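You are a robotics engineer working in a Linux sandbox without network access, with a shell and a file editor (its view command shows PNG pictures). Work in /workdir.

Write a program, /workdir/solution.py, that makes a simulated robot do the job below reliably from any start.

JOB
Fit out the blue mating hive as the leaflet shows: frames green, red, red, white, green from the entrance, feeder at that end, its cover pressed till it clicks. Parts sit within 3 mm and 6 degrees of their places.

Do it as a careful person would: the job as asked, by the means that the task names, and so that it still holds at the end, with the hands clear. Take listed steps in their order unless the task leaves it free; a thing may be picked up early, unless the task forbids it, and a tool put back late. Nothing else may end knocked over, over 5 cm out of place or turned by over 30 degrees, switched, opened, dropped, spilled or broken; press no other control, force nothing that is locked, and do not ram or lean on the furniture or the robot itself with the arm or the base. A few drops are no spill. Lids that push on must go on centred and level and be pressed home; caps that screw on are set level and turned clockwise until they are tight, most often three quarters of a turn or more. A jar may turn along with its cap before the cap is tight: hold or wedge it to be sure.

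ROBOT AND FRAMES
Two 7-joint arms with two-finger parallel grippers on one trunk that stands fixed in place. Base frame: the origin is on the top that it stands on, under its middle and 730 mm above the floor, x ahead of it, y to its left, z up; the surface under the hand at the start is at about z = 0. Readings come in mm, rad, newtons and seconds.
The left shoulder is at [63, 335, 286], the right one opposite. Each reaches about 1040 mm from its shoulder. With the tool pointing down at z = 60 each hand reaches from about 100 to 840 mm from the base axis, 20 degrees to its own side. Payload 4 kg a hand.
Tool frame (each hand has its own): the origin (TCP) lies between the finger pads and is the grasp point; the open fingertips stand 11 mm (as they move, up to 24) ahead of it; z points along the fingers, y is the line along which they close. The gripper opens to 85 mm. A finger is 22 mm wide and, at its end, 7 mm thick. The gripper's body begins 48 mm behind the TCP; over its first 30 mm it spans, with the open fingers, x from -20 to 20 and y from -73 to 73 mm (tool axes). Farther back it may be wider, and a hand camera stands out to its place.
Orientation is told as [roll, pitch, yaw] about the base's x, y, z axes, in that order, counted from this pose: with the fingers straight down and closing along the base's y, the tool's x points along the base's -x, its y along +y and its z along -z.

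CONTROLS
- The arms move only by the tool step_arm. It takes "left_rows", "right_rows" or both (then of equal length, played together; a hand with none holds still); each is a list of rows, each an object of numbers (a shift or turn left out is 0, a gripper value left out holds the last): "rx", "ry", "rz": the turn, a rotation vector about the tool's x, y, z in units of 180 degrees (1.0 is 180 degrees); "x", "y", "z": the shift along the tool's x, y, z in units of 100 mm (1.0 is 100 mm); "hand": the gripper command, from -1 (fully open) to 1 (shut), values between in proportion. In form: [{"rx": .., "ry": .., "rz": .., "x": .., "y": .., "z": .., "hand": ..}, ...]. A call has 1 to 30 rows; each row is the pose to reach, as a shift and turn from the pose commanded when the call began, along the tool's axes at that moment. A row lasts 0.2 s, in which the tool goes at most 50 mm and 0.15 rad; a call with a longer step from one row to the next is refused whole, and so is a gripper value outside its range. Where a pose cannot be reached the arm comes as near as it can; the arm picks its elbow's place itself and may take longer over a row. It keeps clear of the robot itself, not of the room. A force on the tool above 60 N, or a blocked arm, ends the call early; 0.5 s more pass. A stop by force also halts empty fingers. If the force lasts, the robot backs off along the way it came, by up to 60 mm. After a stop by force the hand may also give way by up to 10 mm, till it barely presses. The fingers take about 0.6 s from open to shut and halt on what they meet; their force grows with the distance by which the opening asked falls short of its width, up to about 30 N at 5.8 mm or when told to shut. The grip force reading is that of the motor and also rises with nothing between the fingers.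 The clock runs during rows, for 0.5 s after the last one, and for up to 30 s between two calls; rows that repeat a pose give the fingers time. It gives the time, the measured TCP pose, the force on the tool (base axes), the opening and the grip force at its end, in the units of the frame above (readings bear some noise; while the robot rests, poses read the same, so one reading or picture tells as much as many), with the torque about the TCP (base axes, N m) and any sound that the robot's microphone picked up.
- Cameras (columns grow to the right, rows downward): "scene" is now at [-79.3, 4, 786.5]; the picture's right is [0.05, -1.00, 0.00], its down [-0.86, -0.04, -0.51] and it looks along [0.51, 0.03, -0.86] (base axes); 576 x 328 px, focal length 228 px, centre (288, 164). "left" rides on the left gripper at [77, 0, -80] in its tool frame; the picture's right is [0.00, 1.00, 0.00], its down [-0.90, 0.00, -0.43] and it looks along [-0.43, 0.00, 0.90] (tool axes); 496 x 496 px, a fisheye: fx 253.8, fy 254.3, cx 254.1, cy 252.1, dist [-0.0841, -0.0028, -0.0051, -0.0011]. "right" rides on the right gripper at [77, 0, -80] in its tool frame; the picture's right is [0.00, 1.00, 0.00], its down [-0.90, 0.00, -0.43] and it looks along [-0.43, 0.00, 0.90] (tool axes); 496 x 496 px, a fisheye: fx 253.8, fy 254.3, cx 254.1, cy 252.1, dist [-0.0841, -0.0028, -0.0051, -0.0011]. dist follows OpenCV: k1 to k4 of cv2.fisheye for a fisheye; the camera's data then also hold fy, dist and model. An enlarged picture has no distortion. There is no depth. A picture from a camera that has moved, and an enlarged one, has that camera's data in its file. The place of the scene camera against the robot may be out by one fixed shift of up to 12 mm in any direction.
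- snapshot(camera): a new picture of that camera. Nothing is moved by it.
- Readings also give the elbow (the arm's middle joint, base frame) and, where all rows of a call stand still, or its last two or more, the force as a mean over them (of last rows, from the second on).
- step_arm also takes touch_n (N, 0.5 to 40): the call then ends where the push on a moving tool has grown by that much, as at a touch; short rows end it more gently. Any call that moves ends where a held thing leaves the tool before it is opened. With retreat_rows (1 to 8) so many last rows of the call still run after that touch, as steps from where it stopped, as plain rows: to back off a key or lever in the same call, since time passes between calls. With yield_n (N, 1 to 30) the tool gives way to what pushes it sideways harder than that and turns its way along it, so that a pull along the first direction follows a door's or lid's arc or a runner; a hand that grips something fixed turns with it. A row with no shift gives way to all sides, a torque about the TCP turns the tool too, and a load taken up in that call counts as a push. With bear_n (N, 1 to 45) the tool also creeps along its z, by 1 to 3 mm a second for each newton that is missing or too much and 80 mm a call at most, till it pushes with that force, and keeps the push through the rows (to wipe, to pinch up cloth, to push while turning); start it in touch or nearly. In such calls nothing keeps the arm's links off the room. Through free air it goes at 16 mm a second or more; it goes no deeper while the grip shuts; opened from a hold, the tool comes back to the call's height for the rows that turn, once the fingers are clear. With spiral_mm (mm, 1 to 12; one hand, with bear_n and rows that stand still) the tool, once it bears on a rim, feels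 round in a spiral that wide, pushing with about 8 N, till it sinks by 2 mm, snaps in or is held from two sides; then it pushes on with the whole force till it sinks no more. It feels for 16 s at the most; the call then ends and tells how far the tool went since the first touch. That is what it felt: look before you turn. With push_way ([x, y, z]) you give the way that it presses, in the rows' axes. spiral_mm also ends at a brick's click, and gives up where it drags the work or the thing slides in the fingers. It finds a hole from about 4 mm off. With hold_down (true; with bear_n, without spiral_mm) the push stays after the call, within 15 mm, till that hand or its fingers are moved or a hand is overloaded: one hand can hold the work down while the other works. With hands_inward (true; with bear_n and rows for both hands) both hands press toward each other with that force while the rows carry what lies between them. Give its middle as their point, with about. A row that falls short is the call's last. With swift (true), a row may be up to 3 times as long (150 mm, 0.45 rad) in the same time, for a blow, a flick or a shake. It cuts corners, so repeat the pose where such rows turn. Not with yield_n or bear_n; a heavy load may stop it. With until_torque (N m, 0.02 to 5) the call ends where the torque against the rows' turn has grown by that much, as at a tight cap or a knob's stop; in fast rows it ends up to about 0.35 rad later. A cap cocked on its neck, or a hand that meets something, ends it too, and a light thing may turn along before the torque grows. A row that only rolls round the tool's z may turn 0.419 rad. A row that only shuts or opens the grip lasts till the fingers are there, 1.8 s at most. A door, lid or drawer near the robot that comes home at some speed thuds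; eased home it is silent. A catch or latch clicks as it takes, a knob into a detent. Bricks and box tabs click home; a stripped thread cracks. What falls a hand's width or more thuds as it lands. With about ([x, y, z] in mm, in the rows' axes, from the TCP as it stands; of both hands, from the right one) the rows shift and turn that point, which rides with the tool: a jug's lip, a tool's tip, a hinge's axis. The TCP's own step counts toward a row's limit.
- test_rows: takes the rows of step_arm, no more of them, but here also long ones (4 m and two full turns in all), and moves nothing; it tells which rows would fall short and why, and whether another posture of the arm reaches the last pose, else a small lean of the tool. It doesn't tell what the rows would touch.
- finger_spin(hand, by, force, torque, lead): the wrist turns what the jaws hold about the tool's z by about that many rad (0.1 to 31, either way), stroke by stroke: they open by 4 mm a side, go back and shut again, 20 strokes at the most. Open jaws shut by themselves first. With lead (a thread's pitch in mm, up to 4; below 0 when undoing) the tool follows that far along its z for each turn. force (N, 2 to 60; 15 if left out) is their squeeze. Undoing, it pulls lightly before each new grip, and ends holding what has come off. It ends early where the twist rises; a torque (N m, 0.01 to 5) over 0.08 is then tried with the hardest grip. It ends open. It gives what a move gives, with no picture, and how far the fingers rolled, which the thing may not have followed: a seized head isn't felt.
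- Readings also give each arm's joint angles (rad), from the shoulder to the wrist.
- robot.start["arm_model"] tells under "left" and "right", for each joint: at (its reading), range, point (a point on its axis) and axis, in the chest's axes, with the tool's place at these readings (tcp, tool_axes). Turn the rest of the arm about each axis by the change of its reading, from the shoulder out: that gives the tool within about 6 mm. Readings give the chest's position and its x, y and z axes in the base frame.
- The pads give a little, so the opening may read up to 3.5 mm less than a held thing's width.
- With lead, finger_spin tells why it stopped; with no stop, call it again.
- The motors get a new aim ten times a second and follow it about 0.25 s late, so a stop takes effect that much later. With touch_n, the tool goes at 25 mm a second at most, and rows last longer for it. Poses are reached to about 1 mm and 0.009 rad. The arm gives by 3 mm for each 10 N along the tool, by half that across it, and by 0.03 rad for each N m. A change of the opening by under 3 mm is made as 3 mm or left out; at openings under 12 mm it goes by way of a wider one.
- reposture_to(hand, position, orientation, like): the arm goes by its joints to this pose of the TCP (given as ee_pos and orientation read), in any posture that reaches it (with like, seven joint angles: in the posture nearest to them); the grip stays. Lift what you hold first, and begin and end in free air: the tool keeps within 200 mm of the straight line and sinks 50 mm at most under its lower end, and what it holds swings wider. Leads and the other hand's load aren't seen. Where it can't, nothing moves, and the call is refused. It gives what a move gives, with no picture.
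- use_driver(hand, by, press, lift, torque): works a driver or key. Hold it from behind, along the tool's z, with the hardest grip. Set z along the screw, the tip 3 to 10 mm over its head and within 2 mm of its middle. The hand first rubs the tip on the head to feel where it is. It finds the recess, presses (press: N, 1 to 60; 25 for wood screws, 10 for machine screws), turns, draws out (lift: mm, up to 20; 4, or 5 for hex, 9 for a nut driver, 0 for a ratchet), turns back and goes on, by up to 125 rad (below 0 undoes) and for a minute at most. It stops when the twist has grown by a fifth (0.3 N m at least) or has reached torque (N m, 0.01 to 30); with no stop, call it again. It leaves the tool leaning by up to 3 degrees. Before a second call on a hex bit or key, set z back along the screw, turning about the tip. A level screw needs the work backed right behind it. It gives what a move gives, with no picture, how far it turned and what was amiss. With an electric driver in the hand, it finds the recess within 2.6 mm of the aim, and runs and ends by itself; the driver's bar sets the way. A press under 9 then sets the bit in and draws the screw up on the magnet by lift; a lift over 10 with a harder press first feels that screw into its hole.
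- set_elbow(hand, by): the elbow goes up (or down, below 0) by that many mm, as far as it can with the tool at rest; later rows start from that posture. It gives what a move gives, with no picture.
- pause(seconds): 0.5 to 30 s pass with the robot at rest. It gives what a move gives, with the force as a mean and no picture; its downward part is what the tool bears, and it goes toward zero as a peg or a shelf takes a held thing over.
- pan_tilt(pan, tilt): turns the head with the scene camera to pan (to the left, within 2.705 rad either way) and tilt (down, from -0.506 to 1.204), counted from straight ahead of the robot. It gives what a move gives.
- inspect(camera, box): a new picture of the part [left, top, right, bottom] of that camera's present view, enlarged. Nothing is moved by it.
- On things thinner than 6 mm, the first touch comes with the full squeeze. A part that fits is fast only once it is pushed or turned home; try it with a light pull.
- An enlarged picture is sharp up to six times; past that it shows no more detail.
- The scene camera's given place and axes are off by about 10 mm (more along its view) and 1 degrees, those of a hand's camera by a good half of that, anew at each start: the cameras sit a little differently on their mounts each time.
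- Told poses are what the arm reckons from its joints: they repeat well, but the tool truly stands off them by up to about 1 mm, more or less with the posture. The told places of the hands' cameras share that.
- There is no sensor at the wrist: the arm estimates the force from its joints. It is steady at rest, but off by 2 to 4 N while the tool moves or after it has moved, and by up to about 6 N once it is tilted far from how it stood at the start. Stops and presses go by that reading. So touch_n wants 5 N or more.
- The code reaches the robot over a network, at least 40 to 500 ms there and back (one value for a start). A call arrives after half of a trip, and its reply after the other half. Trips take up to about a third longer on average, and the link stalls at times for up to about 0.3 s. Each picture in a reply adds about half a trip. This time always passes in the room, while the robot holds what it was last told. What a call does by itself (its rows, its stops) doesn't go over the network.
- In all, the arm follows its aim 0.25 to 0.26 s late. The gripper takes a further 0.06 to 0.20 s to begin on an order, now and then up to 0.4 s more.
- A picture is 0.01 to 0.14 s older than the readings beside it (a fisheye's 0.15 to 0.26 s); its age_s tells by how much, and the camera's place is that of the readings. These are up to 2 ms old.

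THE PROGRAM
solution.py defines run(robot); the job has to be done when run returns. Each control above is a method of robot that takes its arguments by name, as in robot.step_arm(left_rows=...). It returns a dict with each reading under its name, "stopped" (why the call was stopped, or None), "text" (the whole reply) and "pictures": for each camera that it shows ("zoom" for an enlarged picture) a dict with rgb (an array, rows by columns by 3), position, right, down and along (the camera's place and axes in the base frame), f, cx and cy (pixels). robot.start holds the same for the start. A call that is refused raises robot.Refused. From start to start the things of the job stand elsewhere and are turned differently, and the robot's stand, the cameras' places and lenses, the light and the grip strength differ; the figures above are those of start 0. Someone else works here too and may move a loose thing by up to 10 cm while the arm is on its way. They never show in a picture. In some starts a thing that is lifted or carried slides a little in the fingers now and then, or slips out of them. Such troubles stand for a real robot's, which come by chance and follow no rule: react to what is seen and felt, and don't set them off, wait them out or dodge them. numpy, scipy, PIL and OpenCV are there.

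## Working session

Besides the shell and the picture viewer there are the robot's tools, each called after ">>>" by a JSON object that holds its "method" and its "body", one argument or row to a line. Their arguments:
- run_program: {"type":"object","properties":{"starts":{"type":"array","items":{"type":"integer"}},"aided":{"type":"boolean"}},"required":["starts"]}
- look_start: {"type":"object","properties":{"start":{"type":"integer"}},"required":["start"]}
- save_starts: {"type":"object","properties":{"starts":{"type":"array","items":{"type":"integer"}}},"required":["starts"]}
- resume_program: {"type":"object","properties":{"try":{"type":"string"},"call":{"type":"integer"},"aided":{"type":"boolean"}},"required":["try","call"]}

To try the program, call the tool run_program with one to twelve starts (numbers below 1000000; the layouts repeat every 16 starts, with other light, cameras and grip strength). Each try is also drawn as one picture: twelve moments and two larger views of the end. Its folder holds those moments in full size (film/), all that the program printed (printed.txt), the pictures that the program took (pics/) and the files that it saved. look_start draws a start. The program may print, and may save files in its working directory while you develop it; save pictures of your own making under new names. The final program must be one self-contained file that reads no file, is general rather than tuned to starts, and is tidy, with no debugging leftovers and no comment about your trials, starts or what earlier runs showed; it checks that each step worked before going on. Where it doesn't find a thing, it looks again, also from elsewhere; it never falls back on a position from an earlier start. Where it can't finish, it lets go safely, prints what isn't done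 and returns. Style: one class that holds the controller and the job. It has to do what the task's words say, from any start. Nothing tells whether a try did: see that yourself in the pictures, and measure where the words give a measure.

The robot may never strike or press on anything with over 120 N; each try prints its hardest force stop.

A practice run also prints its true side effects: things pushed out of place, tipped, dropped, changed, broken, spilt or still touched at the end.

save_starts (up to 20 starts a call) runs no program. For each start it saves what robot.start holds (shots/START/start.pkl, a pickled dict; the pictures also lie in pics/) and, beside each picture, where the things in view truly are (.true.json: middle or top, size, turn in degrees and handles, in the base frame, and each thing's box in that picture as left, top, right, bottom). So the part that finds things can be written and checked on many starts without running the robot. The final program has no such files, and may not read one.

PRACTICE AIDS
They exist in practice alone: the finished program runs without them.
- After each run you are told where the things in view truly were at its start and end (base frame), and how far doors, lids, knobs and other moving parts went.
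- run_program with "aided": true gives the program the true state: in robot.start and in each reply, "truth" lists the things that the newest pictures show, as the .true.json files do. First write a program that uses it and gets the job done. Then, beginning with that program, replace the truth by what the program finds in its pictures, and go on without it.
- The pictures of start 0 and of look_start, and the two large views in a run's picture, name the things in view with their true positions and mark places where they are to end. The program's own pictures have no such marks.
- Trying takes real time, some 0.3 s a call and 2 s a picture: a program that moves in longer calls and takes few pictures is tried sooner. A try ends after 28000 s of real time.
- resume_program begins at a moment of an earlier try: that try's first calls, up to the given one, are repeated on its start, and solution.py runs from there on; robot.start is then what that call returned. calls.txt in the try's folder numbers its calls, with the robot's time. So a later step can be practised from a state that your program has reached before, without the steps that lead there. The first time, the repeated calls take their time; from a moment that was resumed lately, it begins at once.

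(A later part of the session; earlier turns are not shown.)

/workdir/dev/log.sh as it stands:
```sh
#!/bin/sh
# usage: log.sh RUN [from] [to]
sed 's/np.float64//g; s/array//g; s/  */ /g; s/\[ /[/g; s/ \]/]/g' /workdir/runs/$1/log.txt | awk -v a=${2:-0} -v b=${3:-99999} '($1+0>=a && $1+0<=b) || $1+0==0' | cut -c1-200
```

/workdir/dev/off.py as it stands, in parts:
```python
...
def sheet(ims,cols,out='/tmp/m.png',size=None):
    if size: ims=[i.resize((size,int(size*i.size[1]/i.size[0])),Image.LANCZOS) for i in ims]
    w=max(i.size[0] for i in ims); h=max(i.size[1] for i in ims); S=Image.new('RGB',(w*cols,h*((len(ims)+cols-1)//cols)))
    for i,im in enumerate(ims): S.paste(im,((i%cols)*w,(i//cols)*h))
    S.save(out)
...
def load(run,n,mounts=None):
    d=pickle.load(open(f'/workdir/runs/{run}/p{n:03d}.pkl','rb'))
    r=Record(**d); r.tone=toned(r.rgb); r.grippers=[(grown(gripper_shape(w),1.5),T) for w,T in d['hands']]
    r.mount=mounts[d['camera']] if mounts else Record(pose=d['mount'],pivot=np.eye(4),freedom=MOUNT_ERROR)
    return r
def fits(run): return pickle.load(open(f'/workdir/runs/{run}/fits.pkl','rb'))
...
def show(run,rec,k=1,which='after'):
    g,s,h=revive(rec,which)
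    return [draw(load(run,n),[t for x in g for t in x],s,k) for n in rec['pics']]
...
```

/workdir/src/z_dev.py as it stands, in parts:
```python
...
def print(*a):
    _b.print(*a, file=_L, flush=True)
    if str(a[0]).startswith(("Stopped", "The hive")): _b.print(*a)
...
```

>>> {"method": "run_program", "body": {
  "starts": [24,27,32,33]
}}

```text
start 24: the program ran to its end; ended at 2356 s after 808 calls; force stops 0; side effects: none; picture: runs/022_start24/film.png
truly, at the start (base frame, mm): entrance gate middle [819.0, -234.0, 57.0], turned 135.0 degrees; foundation frame middle [580.0, -254.0, 69.0], turned 135.0 degrees; brood frame middle [654.0, -180.0, 69.0], turned 135.0 degrees; brood frame middle [555.0, -279.0, 69.0], turned 135.0 degrees; honey store frame middle [629.0, -205.0, 69.0], turned 135.0 degrees; foundation frame middle [605.0, -230.0, 69.0], turned 135.0 degrees; crown board middle [304.0, 43.0, 25.0], turned 135.0 degrees; queen cage middle [750.0, -304.0, 47.0], turned 135.0 degrees; syrup feeder middle [672.0, -382.0, 35.0], turned 135.0 degrees; bee guard middle [460.0, 120.0, 25.0], turned 135.0 degrees; hive roof middle [170.0, 191.0, 64.0], turned 135.0 degrees; feeder cover middle [392.0, 188.0, 22.0], turned 135.0 degrees; mating hive middle [460.0, -77.0, 79.0], turned 135.0 degrees; hive board middle [456.0, -39.0, 60.0], turned 135.0 degrees
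truly, at the end (base frame, mm): entrance gate middle [530.0, -6.0, 67.0], turned 135.0 degrees; foundation frame middle [499.0, -39.0, 87.0], turned 135.0 degrees; brood frame middle [450.0, -89.0, 87.0], turned 135.0 degrees; brood frame middle [474.0, -64.0, 87.0], turned 135.0 degrees; honey store frame middle [425.0, -114.0, 87.0], turned 135.0 degrees; foundation frame middle [400.0, -138.0, 87.0], turned 135.0 degrees; crown board middle [449.0, -88.0, 150.0], turned 135.0 degrees; queen cage middle [412.0, -125.0, 126.0], turned 135.0 degrees; syrup feeder middle [481.0, -55.0, 157.0], turned 124.0 degrees; bee guard middle [481.0, -55.0, 160.0], turned 127.0 degrees; hive roof middle [450.0, -87.0, 172.0], turned 135.0 degrees; feeder cover middle [481.0, -55.0, 183.0], turned 136.0 degrees; hive leaflet middle [436.0, -523.0, 133.0], turned 137.0 degrees
Stopped, as harness done. Not fitted: .

start 27: the program ran to its end; ended at 2260 s after 810 calls; force stops 0; side effects: none; picture: runs/022_start27/film.png
truly, at the start (base frame, mm): entrance gate middle [819.0, -234.0, 57.0], turned 135.0 degrees; foundation frame middle [580.0, -254.0, 69.0], turned 135.0 degrees; brood frame middle [654.0, -180.0, 69.0], turned 135.0 degrees; brood frame middle [555.0, -279.0, 69.0], turned 135.0 degrees; honey store frame middle [629.0, -205.0, 69.0], turned 135.0 degrees; foundation frame middle [605.0, -230.0, 69.0], turned 135.0 degrees; crown board middle [304.0, 43.0, 25.0], turned 135.0 degrees; queen cage middle [750.0, -304.0, 47.0], turned 135.0 degrees; syrup feeder middle [672.0, -382.0, 35.0], turned 135.0 degrees; bee guard middle [460.0, 120.0, 25.0], turned 135.0 degrees; hive roof middle [170.0, 191.0, 64.0], turned 135.0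 degrees; feeder cover middle [392.0, 188.0, 22.0], turned 135.0 degrees; hive leaflet middle [397.0, -506.0, 133.0], turned 140.0 degrees; mating hive middle [460.0, -77.0, 79.0], turned 135.0 degrees; hive board middle [456.0, -39.0, 60.0], turned 135.0 degrees
truly, at the end (base frame, mm): entrance gate middle [531.0, -6.0, 67.0], turned 135.0 degrees; foundation frame middle [499.0, -39.0, 87.0], turned 135.0 degrees; brood frame middle [450.0, -89.0, 87.0], turned 135.0 degrees; brood frame middle [475.0, -64.0, 87.0], turned 135.0 degrees; honey store frame middle [425.0, -113.0, 87.0], turned 135.0 degrees; foundation frame middle [399.0, -138.0, 87.0], turned 135.0 degrees; crown board middle [450.0, -89.0, 150.0], turned 135.0 degrees; queen cage middle [412.0, -125.0, 126.0], turned 135.0 degrees; syrup feeder middle [484.0, -56.0, 157.0], turned 148.0 degrees; bee guard middle [429.0, 19.0, 26.0], turned 48.0 degrees; hive roof middle [450.0, -89.0, 172.0], turned 135.0 degrees; feeder cover middle [484.0, -56.0, 183.0], turned 135.0 degrees; hive leaflet middle [397.0, -506.0, 133.0], turned 140.0 degrees
Stopped, as harness done. Not fitted: roof.

start 32: the program ran to its end; ended at 2029 s after 713 calls; force stops 0; side effects: none; picture: runs/022_start32/film.png
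truly, at the start (base frame, mm): entrance gate middle [819.0, -234.0, 57.0], turned 135.0 degrees; foundation frame middle [580.0, -254.0, 69.0], turned 135.0 degrees; brood frame middle [654.0, -180.0, 69.0], turned 135.0 degrees; brood frame middle [555.0, -279.0, 69.0], turned 135.0 degrees; honey store frame middle [629.0, -205.0, 69.0], turned 135.0 degrees; foundation frame middle [605.0, -230.0, 69.0], turned 135.0 degrees; crown board middle [304.0, 43.0, 25.0], turned 135.0 degrees; queen cage middle [750.0, -304.0, 47.0], turned 135.0 degrees; syrup feeder middle [672.0, -382.0, 35.0], turned 135.0 degrees; bee guard middle [460.0, 120.0, 25.0], turned 135.0 degrees; hive roof middle [170.0, 191.0, 64.0], turned 135.0 degrees; feeder cover middle [392.0, 188.0, 22.0], turned 135.0 degrees; mating hive middle [460.0, -77.0, 79.0], turned 135.0 degrees; hive board middle [456.0, -39.0, 60.0], turned 135.0 degrees; hive leaflet middle [382.0, -475.0, 133.0], turned 144.0 degrees
truly, at the end (base frame, mm): entrance gate middle [486.0, -5.0, 67.0], turned 133.0 degrees; foundation frame middle [351.0, -132.0, 87.0], turned 133.0 degrees; brood frame middle [402.0, -84.0, 87.0], turned -47.0 degrees; brood frame middle [427.0, -60.0, 87.0], turned 133.0 degrees; honey store frame middle [376.0, -108.0, 87.0], turned 133.0 degrees; foundation frame middle [453.0, -37.0, 87.0], turned 133.0 degrees; crown board middle [309.0, -8.0, 83.0], turned 133.0 degrees; queen cage middle [694.0, -310.0, 47.0], turned 133.0 degrees; syrup feeder middle [613.0, -385.0, 35.0], turned 133.0 degrees; bee guard middle [419.0, 124.0, 25.0], turned 133.0 degrees; hive roof middle [132.0, 205.0, 64.0], turned 133.0 degrees; feeder cover middle [354.0, 194.0, 22.0], turned 133.0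 degrees; hive leaflet middle [382.0, -475.0, 133.0], turned 144.0 degrees
Stopped, as the crown board was not found. Not fitted: crown board, queen cage, feeder, bee guard, feeder cover, roof.

start 33: the program ran to its end; ended at 1837 s after 730 calls; force stops 0; side effects: none; picture: runs/022_start33/film.png
truly, at the start (base frame, mm): entrance gate middle [819.0, -234.0, 57.0], turned 135.0 degrees; foundation frame middle [580.0, -254.0, 69.0], turned 135.0 degrees; brood frame middle [654.0, -180.0, 69.0], turned 135.0 degrees; brood frame middle [555.0, -279.0, 69.0], turned 135.0 degrees; honey store frame middle [629.0, -205.0, 69.0], turned 135.0 degrees; foundation frame middle [605.0, -230.0, 69.0], turned 135.0 degrees; crown board middle [304.0, 43.0, 25.0], turned 135.0 degrees; queen cage middle [750.0, -304.0, 47.0], turned 135.0 degrees; syrup feeder middle [672.0, -382.0, 35.0], turned 135.0 degrees; bee guard middle [460.0, 120.0, 25.0], turned 135.0 degrees; hive roof middle [170.0, 191.0, 64.0], turned 135.0 degrees; feeder cover middle [392.0, 188.0, 22.0], turned 135.0 degrees; mating hive middle [460.0, -77.0, 79.0], turned 135.0 degrees; hive leaflet middle [364.0, -457.0, 133.0], turned 149.0 degrees; hive board middle [456.0, -39.0, 60.0], turned 135.0 degrees
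truly, at the end (base frame, mm): entrance gate middle [531.0, -7.0, 67.0], turned 135.0 degrees; foundation frame middle [399.0, -138.0, 87.0], turned 135.0 degrees; brood frame middle [474.0, -64.0, 87.0], turned 135.0 degrees; brood frame middle [449.0, -88.0, 87.0], turned 135.0 degrees; honey store frame middle [425.0, -114.0, 87.0], turned 135.0 degrees; foundation frame middle [499.0, -39.0, 87.0], turned 135.0 degrees; crown board middle [449.0, -88.0, 150.0], turned 135.0 degrees; bee guard middle [483.0, -55.0, 160.0], turned 128.0 degrees; hive roof middle [449.0, -89.0, 172.0], turned 135.0 degrees; feeder cover middle [483.0, -55.0, 183.0], turned 129.0 degrees; hive leaflet middle [364.0, -457.0, 133.0], turned 149.0 degrees
Stopped, as harness done. Not fitted: .
```

```bash
cd /workdir && python3 dev/anom.py 022_start32 | grep -v "refused\|TRAVEL\|MOVE SHORT\|insert #\|MISSING" | cut -c1-190; cat runs/022_start32/printed.txt | tail -5; ls runs/022_start32 | grep -v "^[pw][0-9]"
```

```text
== 022_start32
green  254.8 DROP at [206.72 -19.65 162.4]
green  329.1 FOUND green frame #106 [96, 98, 100, 102, 104, 106] fallen sup 0.91 ev 740 [205.98 -35.12 84.38 -6.75 40.53 -1.68] cpu 22 after 2 looks
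red fr 524.0 DROP at [239.35 39.45 161.63]
red fr 525.0 #226 step_arm {} ['heard: thud']
red fr 599.9 FOUND red frame #244 [234, 236, 238, 240, 242, 244] fallen sup 0.97 ev 539 [233.55 42.43 20.28 0.52 -0.21 1.51] cpu 23 after 2 looks
red fr 640.0 REFIND hive [-6.86 -70.86 12.26 -0.08 -0.02 -2.34]
red fr 640.0 watch #259 False sup 0.93 0.37 hive [-6.81 -70.89 12.23 -2.27] rel [25.85 35.07 154.57 0.59 2.7 0.1] slide [5.51 1.9 -4.52 -1.01 2.5 2.29]
red fr 647.0 watch #264 False sup 0.97 0.33 hive [-6.9 -71.25 12.37 -2.26] rel [-4.62 1.62 154.98 -0.43 0.93 -0.55] slide [3.29 1.35 -5.19 0.47 0.71 0.34]
red fr 649.4 watch #268 False sup 0.96 0.43 hive [-7.1 -71.14 12.19 -2.19] rel [19.13 1.6 154.14 -0.19 -13.37 -2.22] slide [3.02 1.93 -2.3 -0.14 -13.73 1.77]
red fr 651.8 watch #272 False sup 0.97 0.38 hive [-6.62 -70.92 12.45 -2.22] rel [-4.05 0.98 152.47 -0.42 -1.55 -0.57] slide [6.37 1.41 -2.28 0.13 -1.39 0.79]
red fr 654.3 watch #276 False sup 0.98 0.38 hive [-6.57 -71.01 12.45 -2.22] rel [-3.03 1.79 152.65 -0.12 -2.31 -0.05] slide [6.61 1.7 -2.64 0.23 -1.99 0.27]
red fr 670.9 PUT BACK
red fr 752.8 FOUND red frame #298 [288, 290, 292, 294, 296, 298] fallen sup 0.94 ev 671 [314.77 55.01 69.82 5.13 -81.11 6.08] cpu 26 after 2 looks
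red fr 752.8 plan right RELAY pinch [1, 0] tool yaw 52 slant 8.8 up [314.77 55.01 141.82] over [-6.61 -70.99 170.63 -0.14 0.06 177.78] cpu 2
red fr 809.0 HAND OVER #321 True
red fr 841.8 CONFIRM #345 red frame False
red fr 914.9 FOUND red frame #359 [349, 351, 353, 355, 357, 359] fallen sup 0.79 ev 356 [-5.98 -63.55 37.75 3.94 -0.22 -2.41] cpu 23 after 2 looks
green  1132.3 DROP at [199.89 -103.76 149.53]
green  1133.2 #511 step_arm {} ['heard: thud']
green  1210.0 FOUND green frame #529 [519, 521, 523, 525, 527, 529] fallen sup 0.97 ev 552 [198.41 -102.37 19.59 0.32 0.06 -2.25] cpu 26 after 2 looks
crown  1317.8 DROP at [-90.79 -71.77 161.85]
crown  1561.9 survey [628, 629, 630, 631, 632, 633]
crown  2006.3 NOTE FAILED the crown board was not found
crown  Stopped, as the crown board was not found. Not fitted: crown board, queen cage, feeder, bee guard, feeder cover, roof.
crown  cpu 476.21164194399995 calls 713
Stopped, as the crown board was not found. Not fitted: crown board, queen cage, feeder, bee guard, feeder cover, roof.
calls.txt
film
film.png
fits.pkl
log.txt
pics
printed.txt
solution.py
```

View /workdir/runs/022_start32/film.png

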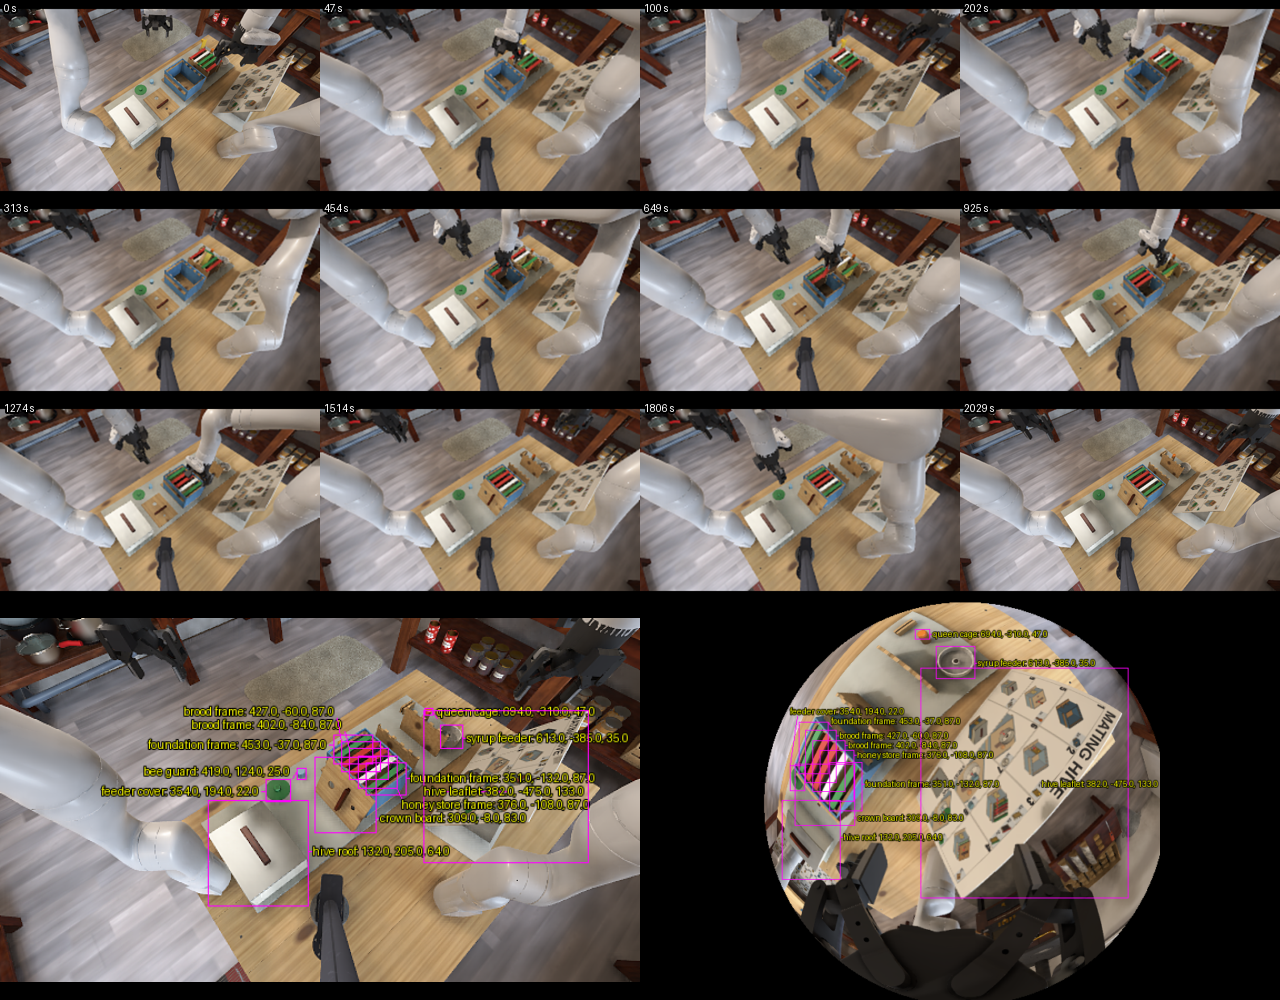

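```bash
cd /workdir && dev/log.sh 022_start32 520 680 | cut -c1-230 | grep -v "^Stopped\|^cpu"; awk '$1+0>=245 && $1+0<=257' runs/022_start32/calls.txt | cut -c1-150
```

```text
 521.0 take #223 True 0.93 [239.75 40.16 19.73 0. 0. 179.88] 18.1 34.8
 524.0 DROP at [239.35 39.45 161.63]
 525.0 #226 step_arm {} ['heard: thud']
 527.7 MOVE SHORT right [-209.98 79.7 -0.29 -0.08 0.08 0.01] [0.248, 0.785, 0.012, 0.778, -0.012, 1.578, -1.025] [-0.7, 1.4, -0.8]
 527.7 insert #228 False [209.69 80.13 149.45 0.08 0.08 -179.99]
 527.7 MOVE SHORT right [0. -0. 0. 0. 0. 0.] [0.248, 0.785, 0.012, 0.778, -0.012, 1.578, -1.025] [-0.7, 1.4, -0.8]
 555.3 views right [239.46 39.46 70.] [234, 236, 238] 
 555.3 sighting red frame right [234, 236, 238] at [239.46 39.46] [((0.99), 305), ((0.99), 289), ((0.99), 289)] [233.74 39.8 20.38 0.52 -1.71 -178.57]
 599.9 views right [233.13 41.71 120.36] [240, 242, 244] 
 599.9 FOUND red frame #244 [234, 236, 238, 240, 242, 244] fallen sup 0.97 ev 539 [233.55 42.43 20.28 0.52 -0.21 1.51] cpu 23
 599.9 plan right pinch [0] tool yaw -43 slant 0.6 up [233.55 42.43 162.33] over [29.65 -40.08 162.33 -0.08 -0.02 -0.13] cpu 1
 625.1 take #251 True 0.97 [233.7 42.25 20.41 0.37 -0.29 1.48] 18.1 34.7
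 626.9 #252 step_arm {} stopped in row 4 (right hand): the arm was blocked []
 626.9 MOVE SHORT right [1.57 5.41 -41.75 -2.66 -0.87 -0.47] [0.243, 0.874, -0.026, 1.054, 0.033, 1.253, 2.103] [-0.8, 0.3, 0.4]
 628.8 #253 step_arm {} stopped in row 7 (right hand): the arm was blocked []
 628.8 MOVE SHORT right [7.17 -1.07 -138.6 -7.74 -2.96 -0.94] [0.236, 0.93, -0.042, 0.935, 0.056, 1.41, 2.087] [0.1, 0.4, -2.0]
 640.0 REFIND hive [-6.86 -70.86 12.26 -0.08 -0.02 -2.34]
 640.0 watch #259 False sup 0.93 0.37 hive [-6.81 -70.89 12.23 -2.27] rel [25.85 35.07 154.57 0.59 2.7 0.1] slide [5.51 1.9 -4.52 -1.01 2.5 2.29]
 647.0 watch #264 False sup 0.97 0.33 hive [-6.9 -71.25 12.37 -2.26] rel [-4.62 1.62 154.98 -0.43 0.93 -0.55] slide [3.29 1.35 -5.19 0.47 0.71 0.34]
 649.4 watch #268 False sup 0.96 0.43 hive [-7.1 -71.14 12.19 -2.19] rel [19.13 1.6 154.14 -0.19 -13.37 -2.22] slide [3.02 1.93 -2.3 -0.14 -13.73 1.77]
 651.8 watch #272 False sup 0.97 0.38 hive [-6.62 -70.92 12.45 -2.22] rel [-4.05 0.98 152.47 -0.42 -1.55 -0.57] slide [6.37 1.41 -2.28 0.13 -1.39 0.79]
 654.3 watch #276 False sup 0.98 0.38 hive [-6.57 -71.01 12.45 -2.22] rel [-3.03 1.79 152.65 -0.12 -2.31 -0.05] slide [6.61 1.7 -2.64 0.23 -1.99 0.27]
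 654.3 insert #276 False [0.24 0.49 149.96 0.12 -0.31 0.21]
 670.9 PUT BACK
245 613.8 s reposture_to
246 615.4 s step_arm
247 621.4 s step_arm
248 621.4 s inspect
249 622.5 s step_arm
250 624.1 s step_arm
251 625.1 s step_arm
252 626.9 s step_arm
253 628.8 s step_arm
254 631.9 s step_arm
255 632.7 s step_arm
256 633.4 s step_arm
257 640.0 s reposture_to
```

```bash
cd /workdir && python3 - <<'E'
exec(open('/workdir/dev/off.py').read())
r='022_start32'
ims=[Image.fromarray(load(r,i).rgb) for i in (234,236,238,240,242,244)]
sheet(ims,3,'/tmp/v.png',480)
E
```

```text
(no output)
```

View /tmp/v.png

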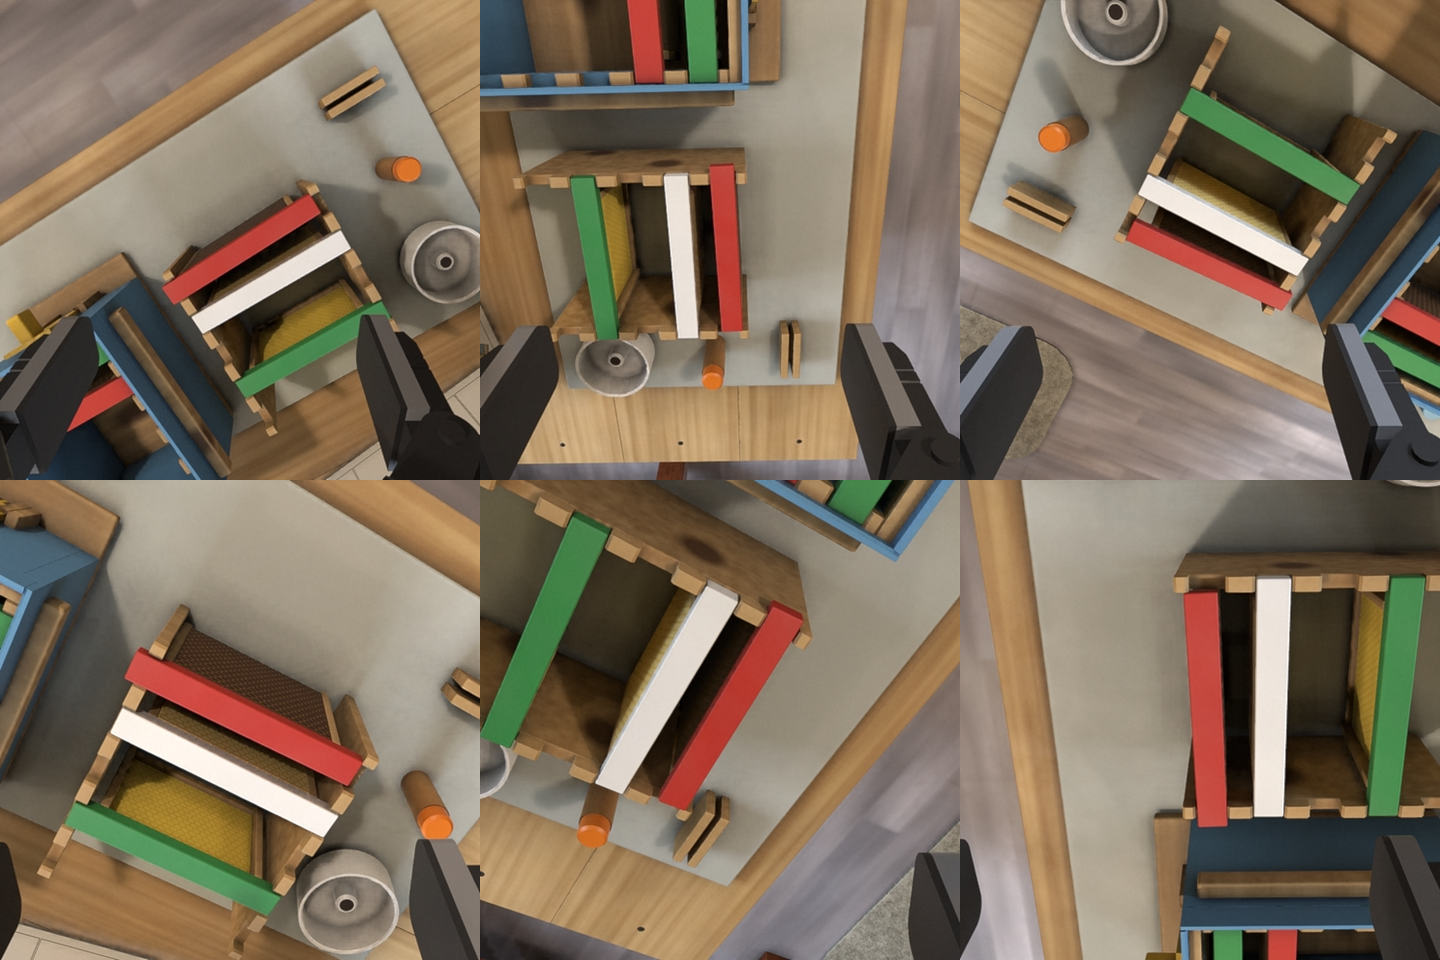

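```bash
cd /workdir && python3 dev/anom.py 022_start27 022_start24 022_start33 | grep -v "refused\|TRAVEL\|MOVE SHORT\|insert #\|MISSING\|thud" | cut -c1-150; dev/log.sh 022_start32 1315 1500 | cut -c1-200
```

```text
== 022_start27
entran 181.1 FOUND entrance gate #41 [39, 41] sup 0.97 ev 176 [394.51 107.2 12.62 -0.02 -0.01 -0.26] cpu 4 after 3 looks
green  285.4 DROP at [201.79 -45.58 164.86]
green  368.2 FOUND green frame #108 [98, 100, 102, 104, 106, 108] fallen sup 0.97 ev 747 [186.07 -53.47 107.2 75.71 -10.84 160.91] cpu 21 after 2 look
red fr 563.2 DROP at [186.85 21.64 164.17]
red fr 645.5 FOUND red frame #211 [201, 203, 205, 207, 209, 211] fallen sup 0.97 ev 710 [178.44 21.27 126.07 0.07 -19.77 -0.37] cpu 21 after 2 looks
green  848.9 DROP at [212.86 -37.78 165.31]
green  935.7 FOUND green frame #326 [316, 318, 320, 322, 324, 326] fallen sup 0.98 ev 797 [204.76 -59.34 104.72 50.5 73.31 133.97] cpu 28 after 2 look
green  935.7 plan right RELAY pinch [1, 0] tool yaw -94 slant 24.8 up [204.76 -59.34 176.72] over [28.7 -108.86 172.68 -0.04 -0.05 179.51] cpu 2
green  1011.2 HAND OVER #354 True
crown  1089.7 take #393 False 0.75 [-165.23 -49.48 14.85 -0. 0.01 -0.42] 26.5 0.1
crown  1129.1 DROP at [-196.31 -48.25 150.95]
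crown  1213.7 FOUND crown board #429 [419, 421, 423, 425, 427, 429] fallen sup 0.96 ev 1275 [-195.66 -48.84 14.43 0.16 0.11 -2.71] cpu 33 after 2 look
feeder 1402.4 DROP at [387.52 -85.46 184.16]
feeder 1485.9 FOUND feeder #535 [525, 527, 529, 531, 533, 535] fallen sup 0.99 ev 1070 [395.64 -88.74 19.01 0.01 0.12 15.54] cpu 22 after 2 looks
bee gu 1599.2 DROP at [-91.44 100.14 193.04]
bee gu 1675.3 FOUND bee guard #603 [593, 595, 597, 599, 601, 603] fallen sup 0.96 ev 365 [-79.13 101. 28.47 127.14 -0.04 127.38] cpu 16 after 2 looks
bee gu 1675.3 plan left RELAY pinch [1, 0] tool yaw 135 slant 15.1 up [-79.13 101. 100.47] over [29.65 8.48 202.12 0.04 -0.12 29.45] cpu 3
bee gu 1735.9 take #624 False 0.91 [-65.95 19.88 320.85 -58.24 42.9 -143.13] 42.5 0.0
bee gu 1773.3 take #636 False 0.87 [-55.61 31.77 322.55 -2.23 68.66 -117.91] 23.6 5.2
bee gu 1781.2 HAND OVER #640 False
bee gu 1806.8 PUT BACK
bee gu 1883.7 FOUND bee guard #671 [652, 654, 656, 658, 660, 671] fallen sup 0.91 ev 107 [-47.61 20.71 29.9 2.18 -90.62 2.16] cpu 10 after 2 looks
bee gu 1883.7 NOTE FAILED the bee guard lies where no hand can take it
feeder 1922.4 DROP at [-205.58 114.97 185.24]
feeder 1994.5 FOUND feeder cover #704 [694, 696, 698, 700, 702, 704] fallen sup 0.95 ev 808 [-205.47 115.12 14.27 0.01 -0.01 -0.38] cpu 15 after 2 loo
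roof   2102.2 DROP at [-345.56 -39.63 213.6]
roof   2187.6 FOUND roof #772 [762, 764, 766, 768, 770, 772] fallen sup 0.96 ev 1080 [-347.21 -39.42 14.04 -0.27 0.48 -9.99] cpu 23 after 2 looks
roof   Stopped, as harness done. Not fitted: roof.
roof   cpu 307.842988066 calls 805
== 022_start24
green  283.8 DROP at [239.89 -66.03 133.02]
green  363.1 FOUND green frame #105 [95, 97, 99, 101, 103, 105] fallen sup 0.91 ev 434 [242.93 -65.31 19.05 0.32 -0.03 -0.09] cpu 24 after 2 looks
green  392.6 #113 step_arm {} stopped in row 4 (right hand): the held thing left the tool []
green  474.2 FOUND green frame #130 [120, 122, 124, 126, 128, 130] fallen sup 0.90 ev 415 [242.12 -66.35 18.76 0.02 0.02 179.95] cpu 25 after 2 looks
red fr 586.5 #181 step_arm {} stopped in row 11 (right hand): the held thing left the tool []
red fr 666.4 FOUND red frame #197 [187, 189, 191, 193, 195, 197] fallen sup 0.98 ev 870 [75.48 -21.3 119.25 -61.41 -2.57 162.83] cpu 22 after 2 looks
red fr 776.6 DROP at [228.78 34.9 162.2]
red fr 864.8 FOUND red frame #267 [257, 259, 261, 263, 265, 267] fallen sup 0.96 ev 779 [206.59 39.2 81.33 -62.53 -0.41 -168.79] cpu 26 after 2 looks
green  1070.7 DROP at [205.36 -44.51 161.98]
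green  1158.7 FOUND green frame #374 [364, 366, 368, 370, 372, 374] fallen sup 0.96 ev 800 [208.85 -44.37 91.23 -60.3 -0.51 -169.56] cpu 27 after 2 lo
crown  1271.2 DROP at [-165.85 -49.68 86.7]
crown  1354.9 FOUND crown board #441 [431, 433, 435, 437, 439, 441] fallen sup 0.98 ev 1356 [-165.84 -51.03 11.02 -0.04 0.26 0.33] cpu 27 after 2 look
feeder 1540.6 #526 step_arm {} stopped in row 4 (right hand): the held thing left the tool []
feeder 1540.6 DROP at [394.82 -91.09 58.3]
feeder 1628.5 FOUND feeder #546 [536, 538, 540, 542, 544, 546] fallen sup 0.99 ev 1058 [396.06 -90.8 16.03 -0.42 -0.05 -60.03] cpu 25 after 2 looks
feeder 1733.3 FOUND feeder #573 [563, 565, 567, 569, 571, 573] fallen sup 0.97 ev 956 [361.76 -79.05 13.76 -3.71 -8.18 0.15] cpu 16 after 2 looks
feeder 1771.6 watch #589 True sup 0.90 0.93 hive [30.48 -40.64 11.67 0.11] rel [-2.57 47.64 160.23 1. 1.16 0.04] slide [-1.13 -0.26 8.97 1.02 -0.86 -0
bee gu 1838.0 DROP at [-111.15 114.48 65.76]
bee gu 1912.2 FOUND bee guard #641 [631, 633, 635, 637, 639, 641] fallen sup 0.93 ev 355 [-111.13 114.77 11.33 0.07 -0.4 -111.39] cpu 13 after 2 looks
feeder 2014.3 DROP at [-205.78 114.31 178.7]
feeder 2087.6 FOUND feeder cover #708 [698, 700, 702, 704, 706, 708] fallen sup 0.94 ev 780 [-206.39 114.01 11.5 -0.2 0.04 0.02] cpu 15 after 2 looks
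roof   2198.7 DROP at [-364.09 -40.18 86.11]
roof   2282.2 FOUND roof #775 [765, 767, 769, 771, 773, 775] fallen sup 0.93 ev 1003 [-363.69 -39.54 11.25 0.19 -0.1 -179.77] cpu 25 after 2 looks
roof   Stopped, as harness done. Not fitted: .
roof   cpu 355.48340673 calls 808
== 022_start33
green  245.2 DROP at [239. -30.37 110.31]
green  320.4 FOUND green frame #108 [98, 100, 102, 104, 106, 108] fallen sup 0.91 ev 445 [236.54 -31.24 19.71 0.03 -1.15 -179.66] cpu 24 after 2 looks
red fr 488.0 DROP at [198.93 -89.27 162.17]
red fr 564.3 FOUND red frame #211 [201, 203, 205, 207, 209, 211] fallen sup 0.97 ev 805 [205.57 -100.44 83.05 -62.54 -0.3 -168.51] cpu 24 after 2 look
green  747.3 DROP at [200.48 -73.21 162.53]
green  829.3 FOUND green frame #319 [309, 311, 313, 315, 317, 319] fallen sup 0.97 ev 789 [204.97 -60.91 83.94 -62.18 6.73 -168.25] cpu 26 after 2 loo
green  868.0 watch #334 True sup 0.97 0.99 hive [29.44 -41.25 12.54 0.24] rel [4.47 -69.95 154.54 -0.11 -1.92 -179.93] slide [0.37 -0.35 5.34 -0.03 -1
crown  933.5 #369 step_arm {} stopped in row 4 (left hand): the held thing left the tool []
crown  933.5 DROP at [-164.75 -49.82 54.52]
crown  1014.5 FOUND crown board #389 [379, 381, 383, 385, 387, 389] fallen sup 0.98 ev 1356 [-164.46 -51.79 12.14 0.02 0.01 0.55] cpu 33 after 2 looks
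feeder 1183.0 DROP at [311.69 -68.15 181.82]
feeder 1261.3 FOUND feeder #495 [485, 487, 489, 491, 493, 495] fallen sup 0.99 ev 1053 [311.09 -67.3 118.52 -7.91 8.43 94.] cpu 24 after 2 looks
bee gu 1360.0 DROP at [-105.55 111.37 191.13]
bee gu 1430.5 FOUND bee guard #562 [552, 554, 556, 558, 560, 562] fallen sup 0.93 ev 352 [-105.03 111.57 11.99 -0.04 -0.58 -55.69] cpu 15 after 2 look
feeder 1519.9 DROP at [-205.12 115.7 140.8]
feeder 1595.6 FOUND feeder cover #630 [620, 622, 624, 626, 628, 630] fallen sup 0.93 ev 767 [-205.19 115.6 12.38 0.05 -0.03 0.36] cpu 22 after 2 looks
roof   1696.9 DROP at [-364.57 -41.71 144.07]
roof   1772.4 FOUND roof #697 [687, 689, 691, 693, 695, 697] fallen sup 0.96 ev 1099 [-364.38 -42.35 12.61 0.4 0.01 -178.92] cpu 22 after 2 looks
roof   Stopped, as harness done. Not fitted: .
roof   cpu 305.047354503 calls 730
1317.8 DROP at [-90.79 -71.77 161.85]
1321.4 insert #592 False [-84.06 -4.48 149.41 0.07 0.14 -0.02]
1321.4 MOVE SHORT left [0. 0. 0. 0. 0. -0.] [0.908, 0.45, -0.033, 1.651, 0.019, 1.038, -0.122] [-0.8, 1.3, -0.8]
1354.6 views right [-91.28 -85.76 70.] [598, 600, 602] 
1354.6 sighting crown board right [598, 600, 602] at [-91.28 -85.76] [((0.57), 50), ((0.67), 25), ((0.56), 14)] [-7.1 -33.18 163.17 -5.96 -134.86 118.87]
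1405.3 views right [-8.91 -59.69 173.88] [604, 606, 608] 
1436.2 views right [266.52 -72.8 70.] [610, 612, 614] 
1485.7 views right [405.41 -400.45 70.] [616, 618, 620] 
Stopped, as the crown board was not found. Not fitted: crown board, queen cage, feeder, bee guard, feeder cover, roof.
cpu 476.21164194399995 calls 713
```

```bash
cd /workdir && dev/log.sh 022_start27 1676 1810 | grep -v "^Stopped\|^cpu" | cut -c1-170; python3 - <<'E'
exec(open('/workdir/dev/off.py').read())
r='022_start27'; F=fits(r); ims=[]
for n in (622,634):
    recs=[x for x in F if len(x['pics'])==3 and x['pics'][-1] in range(n-3,n+3)]
    for rec in recs[-1:]: ims+=show(r,rec); print(rec['pics'])
ims+=[Image.fromarray(load('022_start32',i).rgb) for i in (598,600,602)]
sheet(ims,3,'/tmp/v.png',420)
E
```

```text
1701.3 take #611 True 0.97 [-79.25 100.87 28.63 127.17 -0.05 127.35] 28.1 40.8
1734.7 #623 step_arm {} stopped in row 5 (right hand): TOUCH (hand on the other arm) []
1734.7 feel left 5.8 [-0.2, -3.2, 2.4]
1735.9 take #624 False 0.91 [-65.95 19.88 320.85 -58.24 42.9 -143.13] 42.5 0.0
1766.2 #634 step_arm {} stopped in row 5 (right hand): TOUCH (hand on the other arm) []
1766.2 feel left 3.0 [0.1, -1.1, 3.6]
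1773.3 MOVE SHORT right [-0.98 -1.65 -8.3 0.51 -0.03 -0.27] [0.031, 0.07, -0.183, 2.087, -1.23, 0.848, -0.888] [-0.3, -2.7, 2.4]
1773.3 take #636 False 0.87 [-55.61 31.77 322.55 -2.23 68.66 -117.91] 23.6 5.2
1775.4 MOVE SHORT right [0.92 0.44 8.97 -0.57 0.14 0.14] [-0.145, -0.113, 0.009, 2.014, -1.038, 1.246, -0.974] [0.3, -1.6, 1.9]
1775.4 TRAVEL right [182.02 -12. -199.03 -56.03 24.77 -78.03] [-0.145, -0.113, 0.009, 2.014, -1.038, 1.246, -0.974]
1777.1 TRAVEL right [20.86 -84.24 32.97 -0.67 -0.28 15.29] [-0.145, -0.112, 0.009, 2.014, -1.038, 1.246, -0.974]
1777.1 TRAVEL right [182.06 -11.94 -199.62 -55.96 24.81 -78.04] [-0.145, -0.112, 0.009, 2.014, -1.038, 1.246, -0.974]
1779.6 TRAVEL right [14.1 -38.44 15.14 -16.22 -4.69 4.19] [-0.145, -0.112, 0.009, 2.014, -1.038, 1.246, -0.974]
1779.6 TRAVEL right [181.99 -11.65 -199.7 -55.96 24.81 -78.04] [-0.145, -0.112, 0.009, 2.014, -1.038, 1.246, -0.974]
1781.2 TRAVEL right [34.12 -125.16 40. -16.63 -4.93 4.12] [-0.145, -0.112, 0.009, 2.014, -1.038, 1.246, -0.974]
1781.2 TRAVEL right [182.01 -11.61 -199.57 -55.96 24.81 -78.04] [-0.145, -0.112, 0.009, 2.014, -1.038, 1.246, -0.974]
1781.2 HAND OVER #640 False
1801.6 #644 step_arm {} stopped in row 11 (left hand): TOUCH []
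1801.6 feel left 11.9 [0.3, -3.0, 0.2]
1806.8 PUT BACK
1806.8 TRAVEL right [181.99 -11.65 -199.7 -55.96 24.81 -78.04] [-0.145, -0.112, 0.009, 2.014, -1.038, 1.248, -0.974]
[617, 618, 621]
[629, 630, 632]
```

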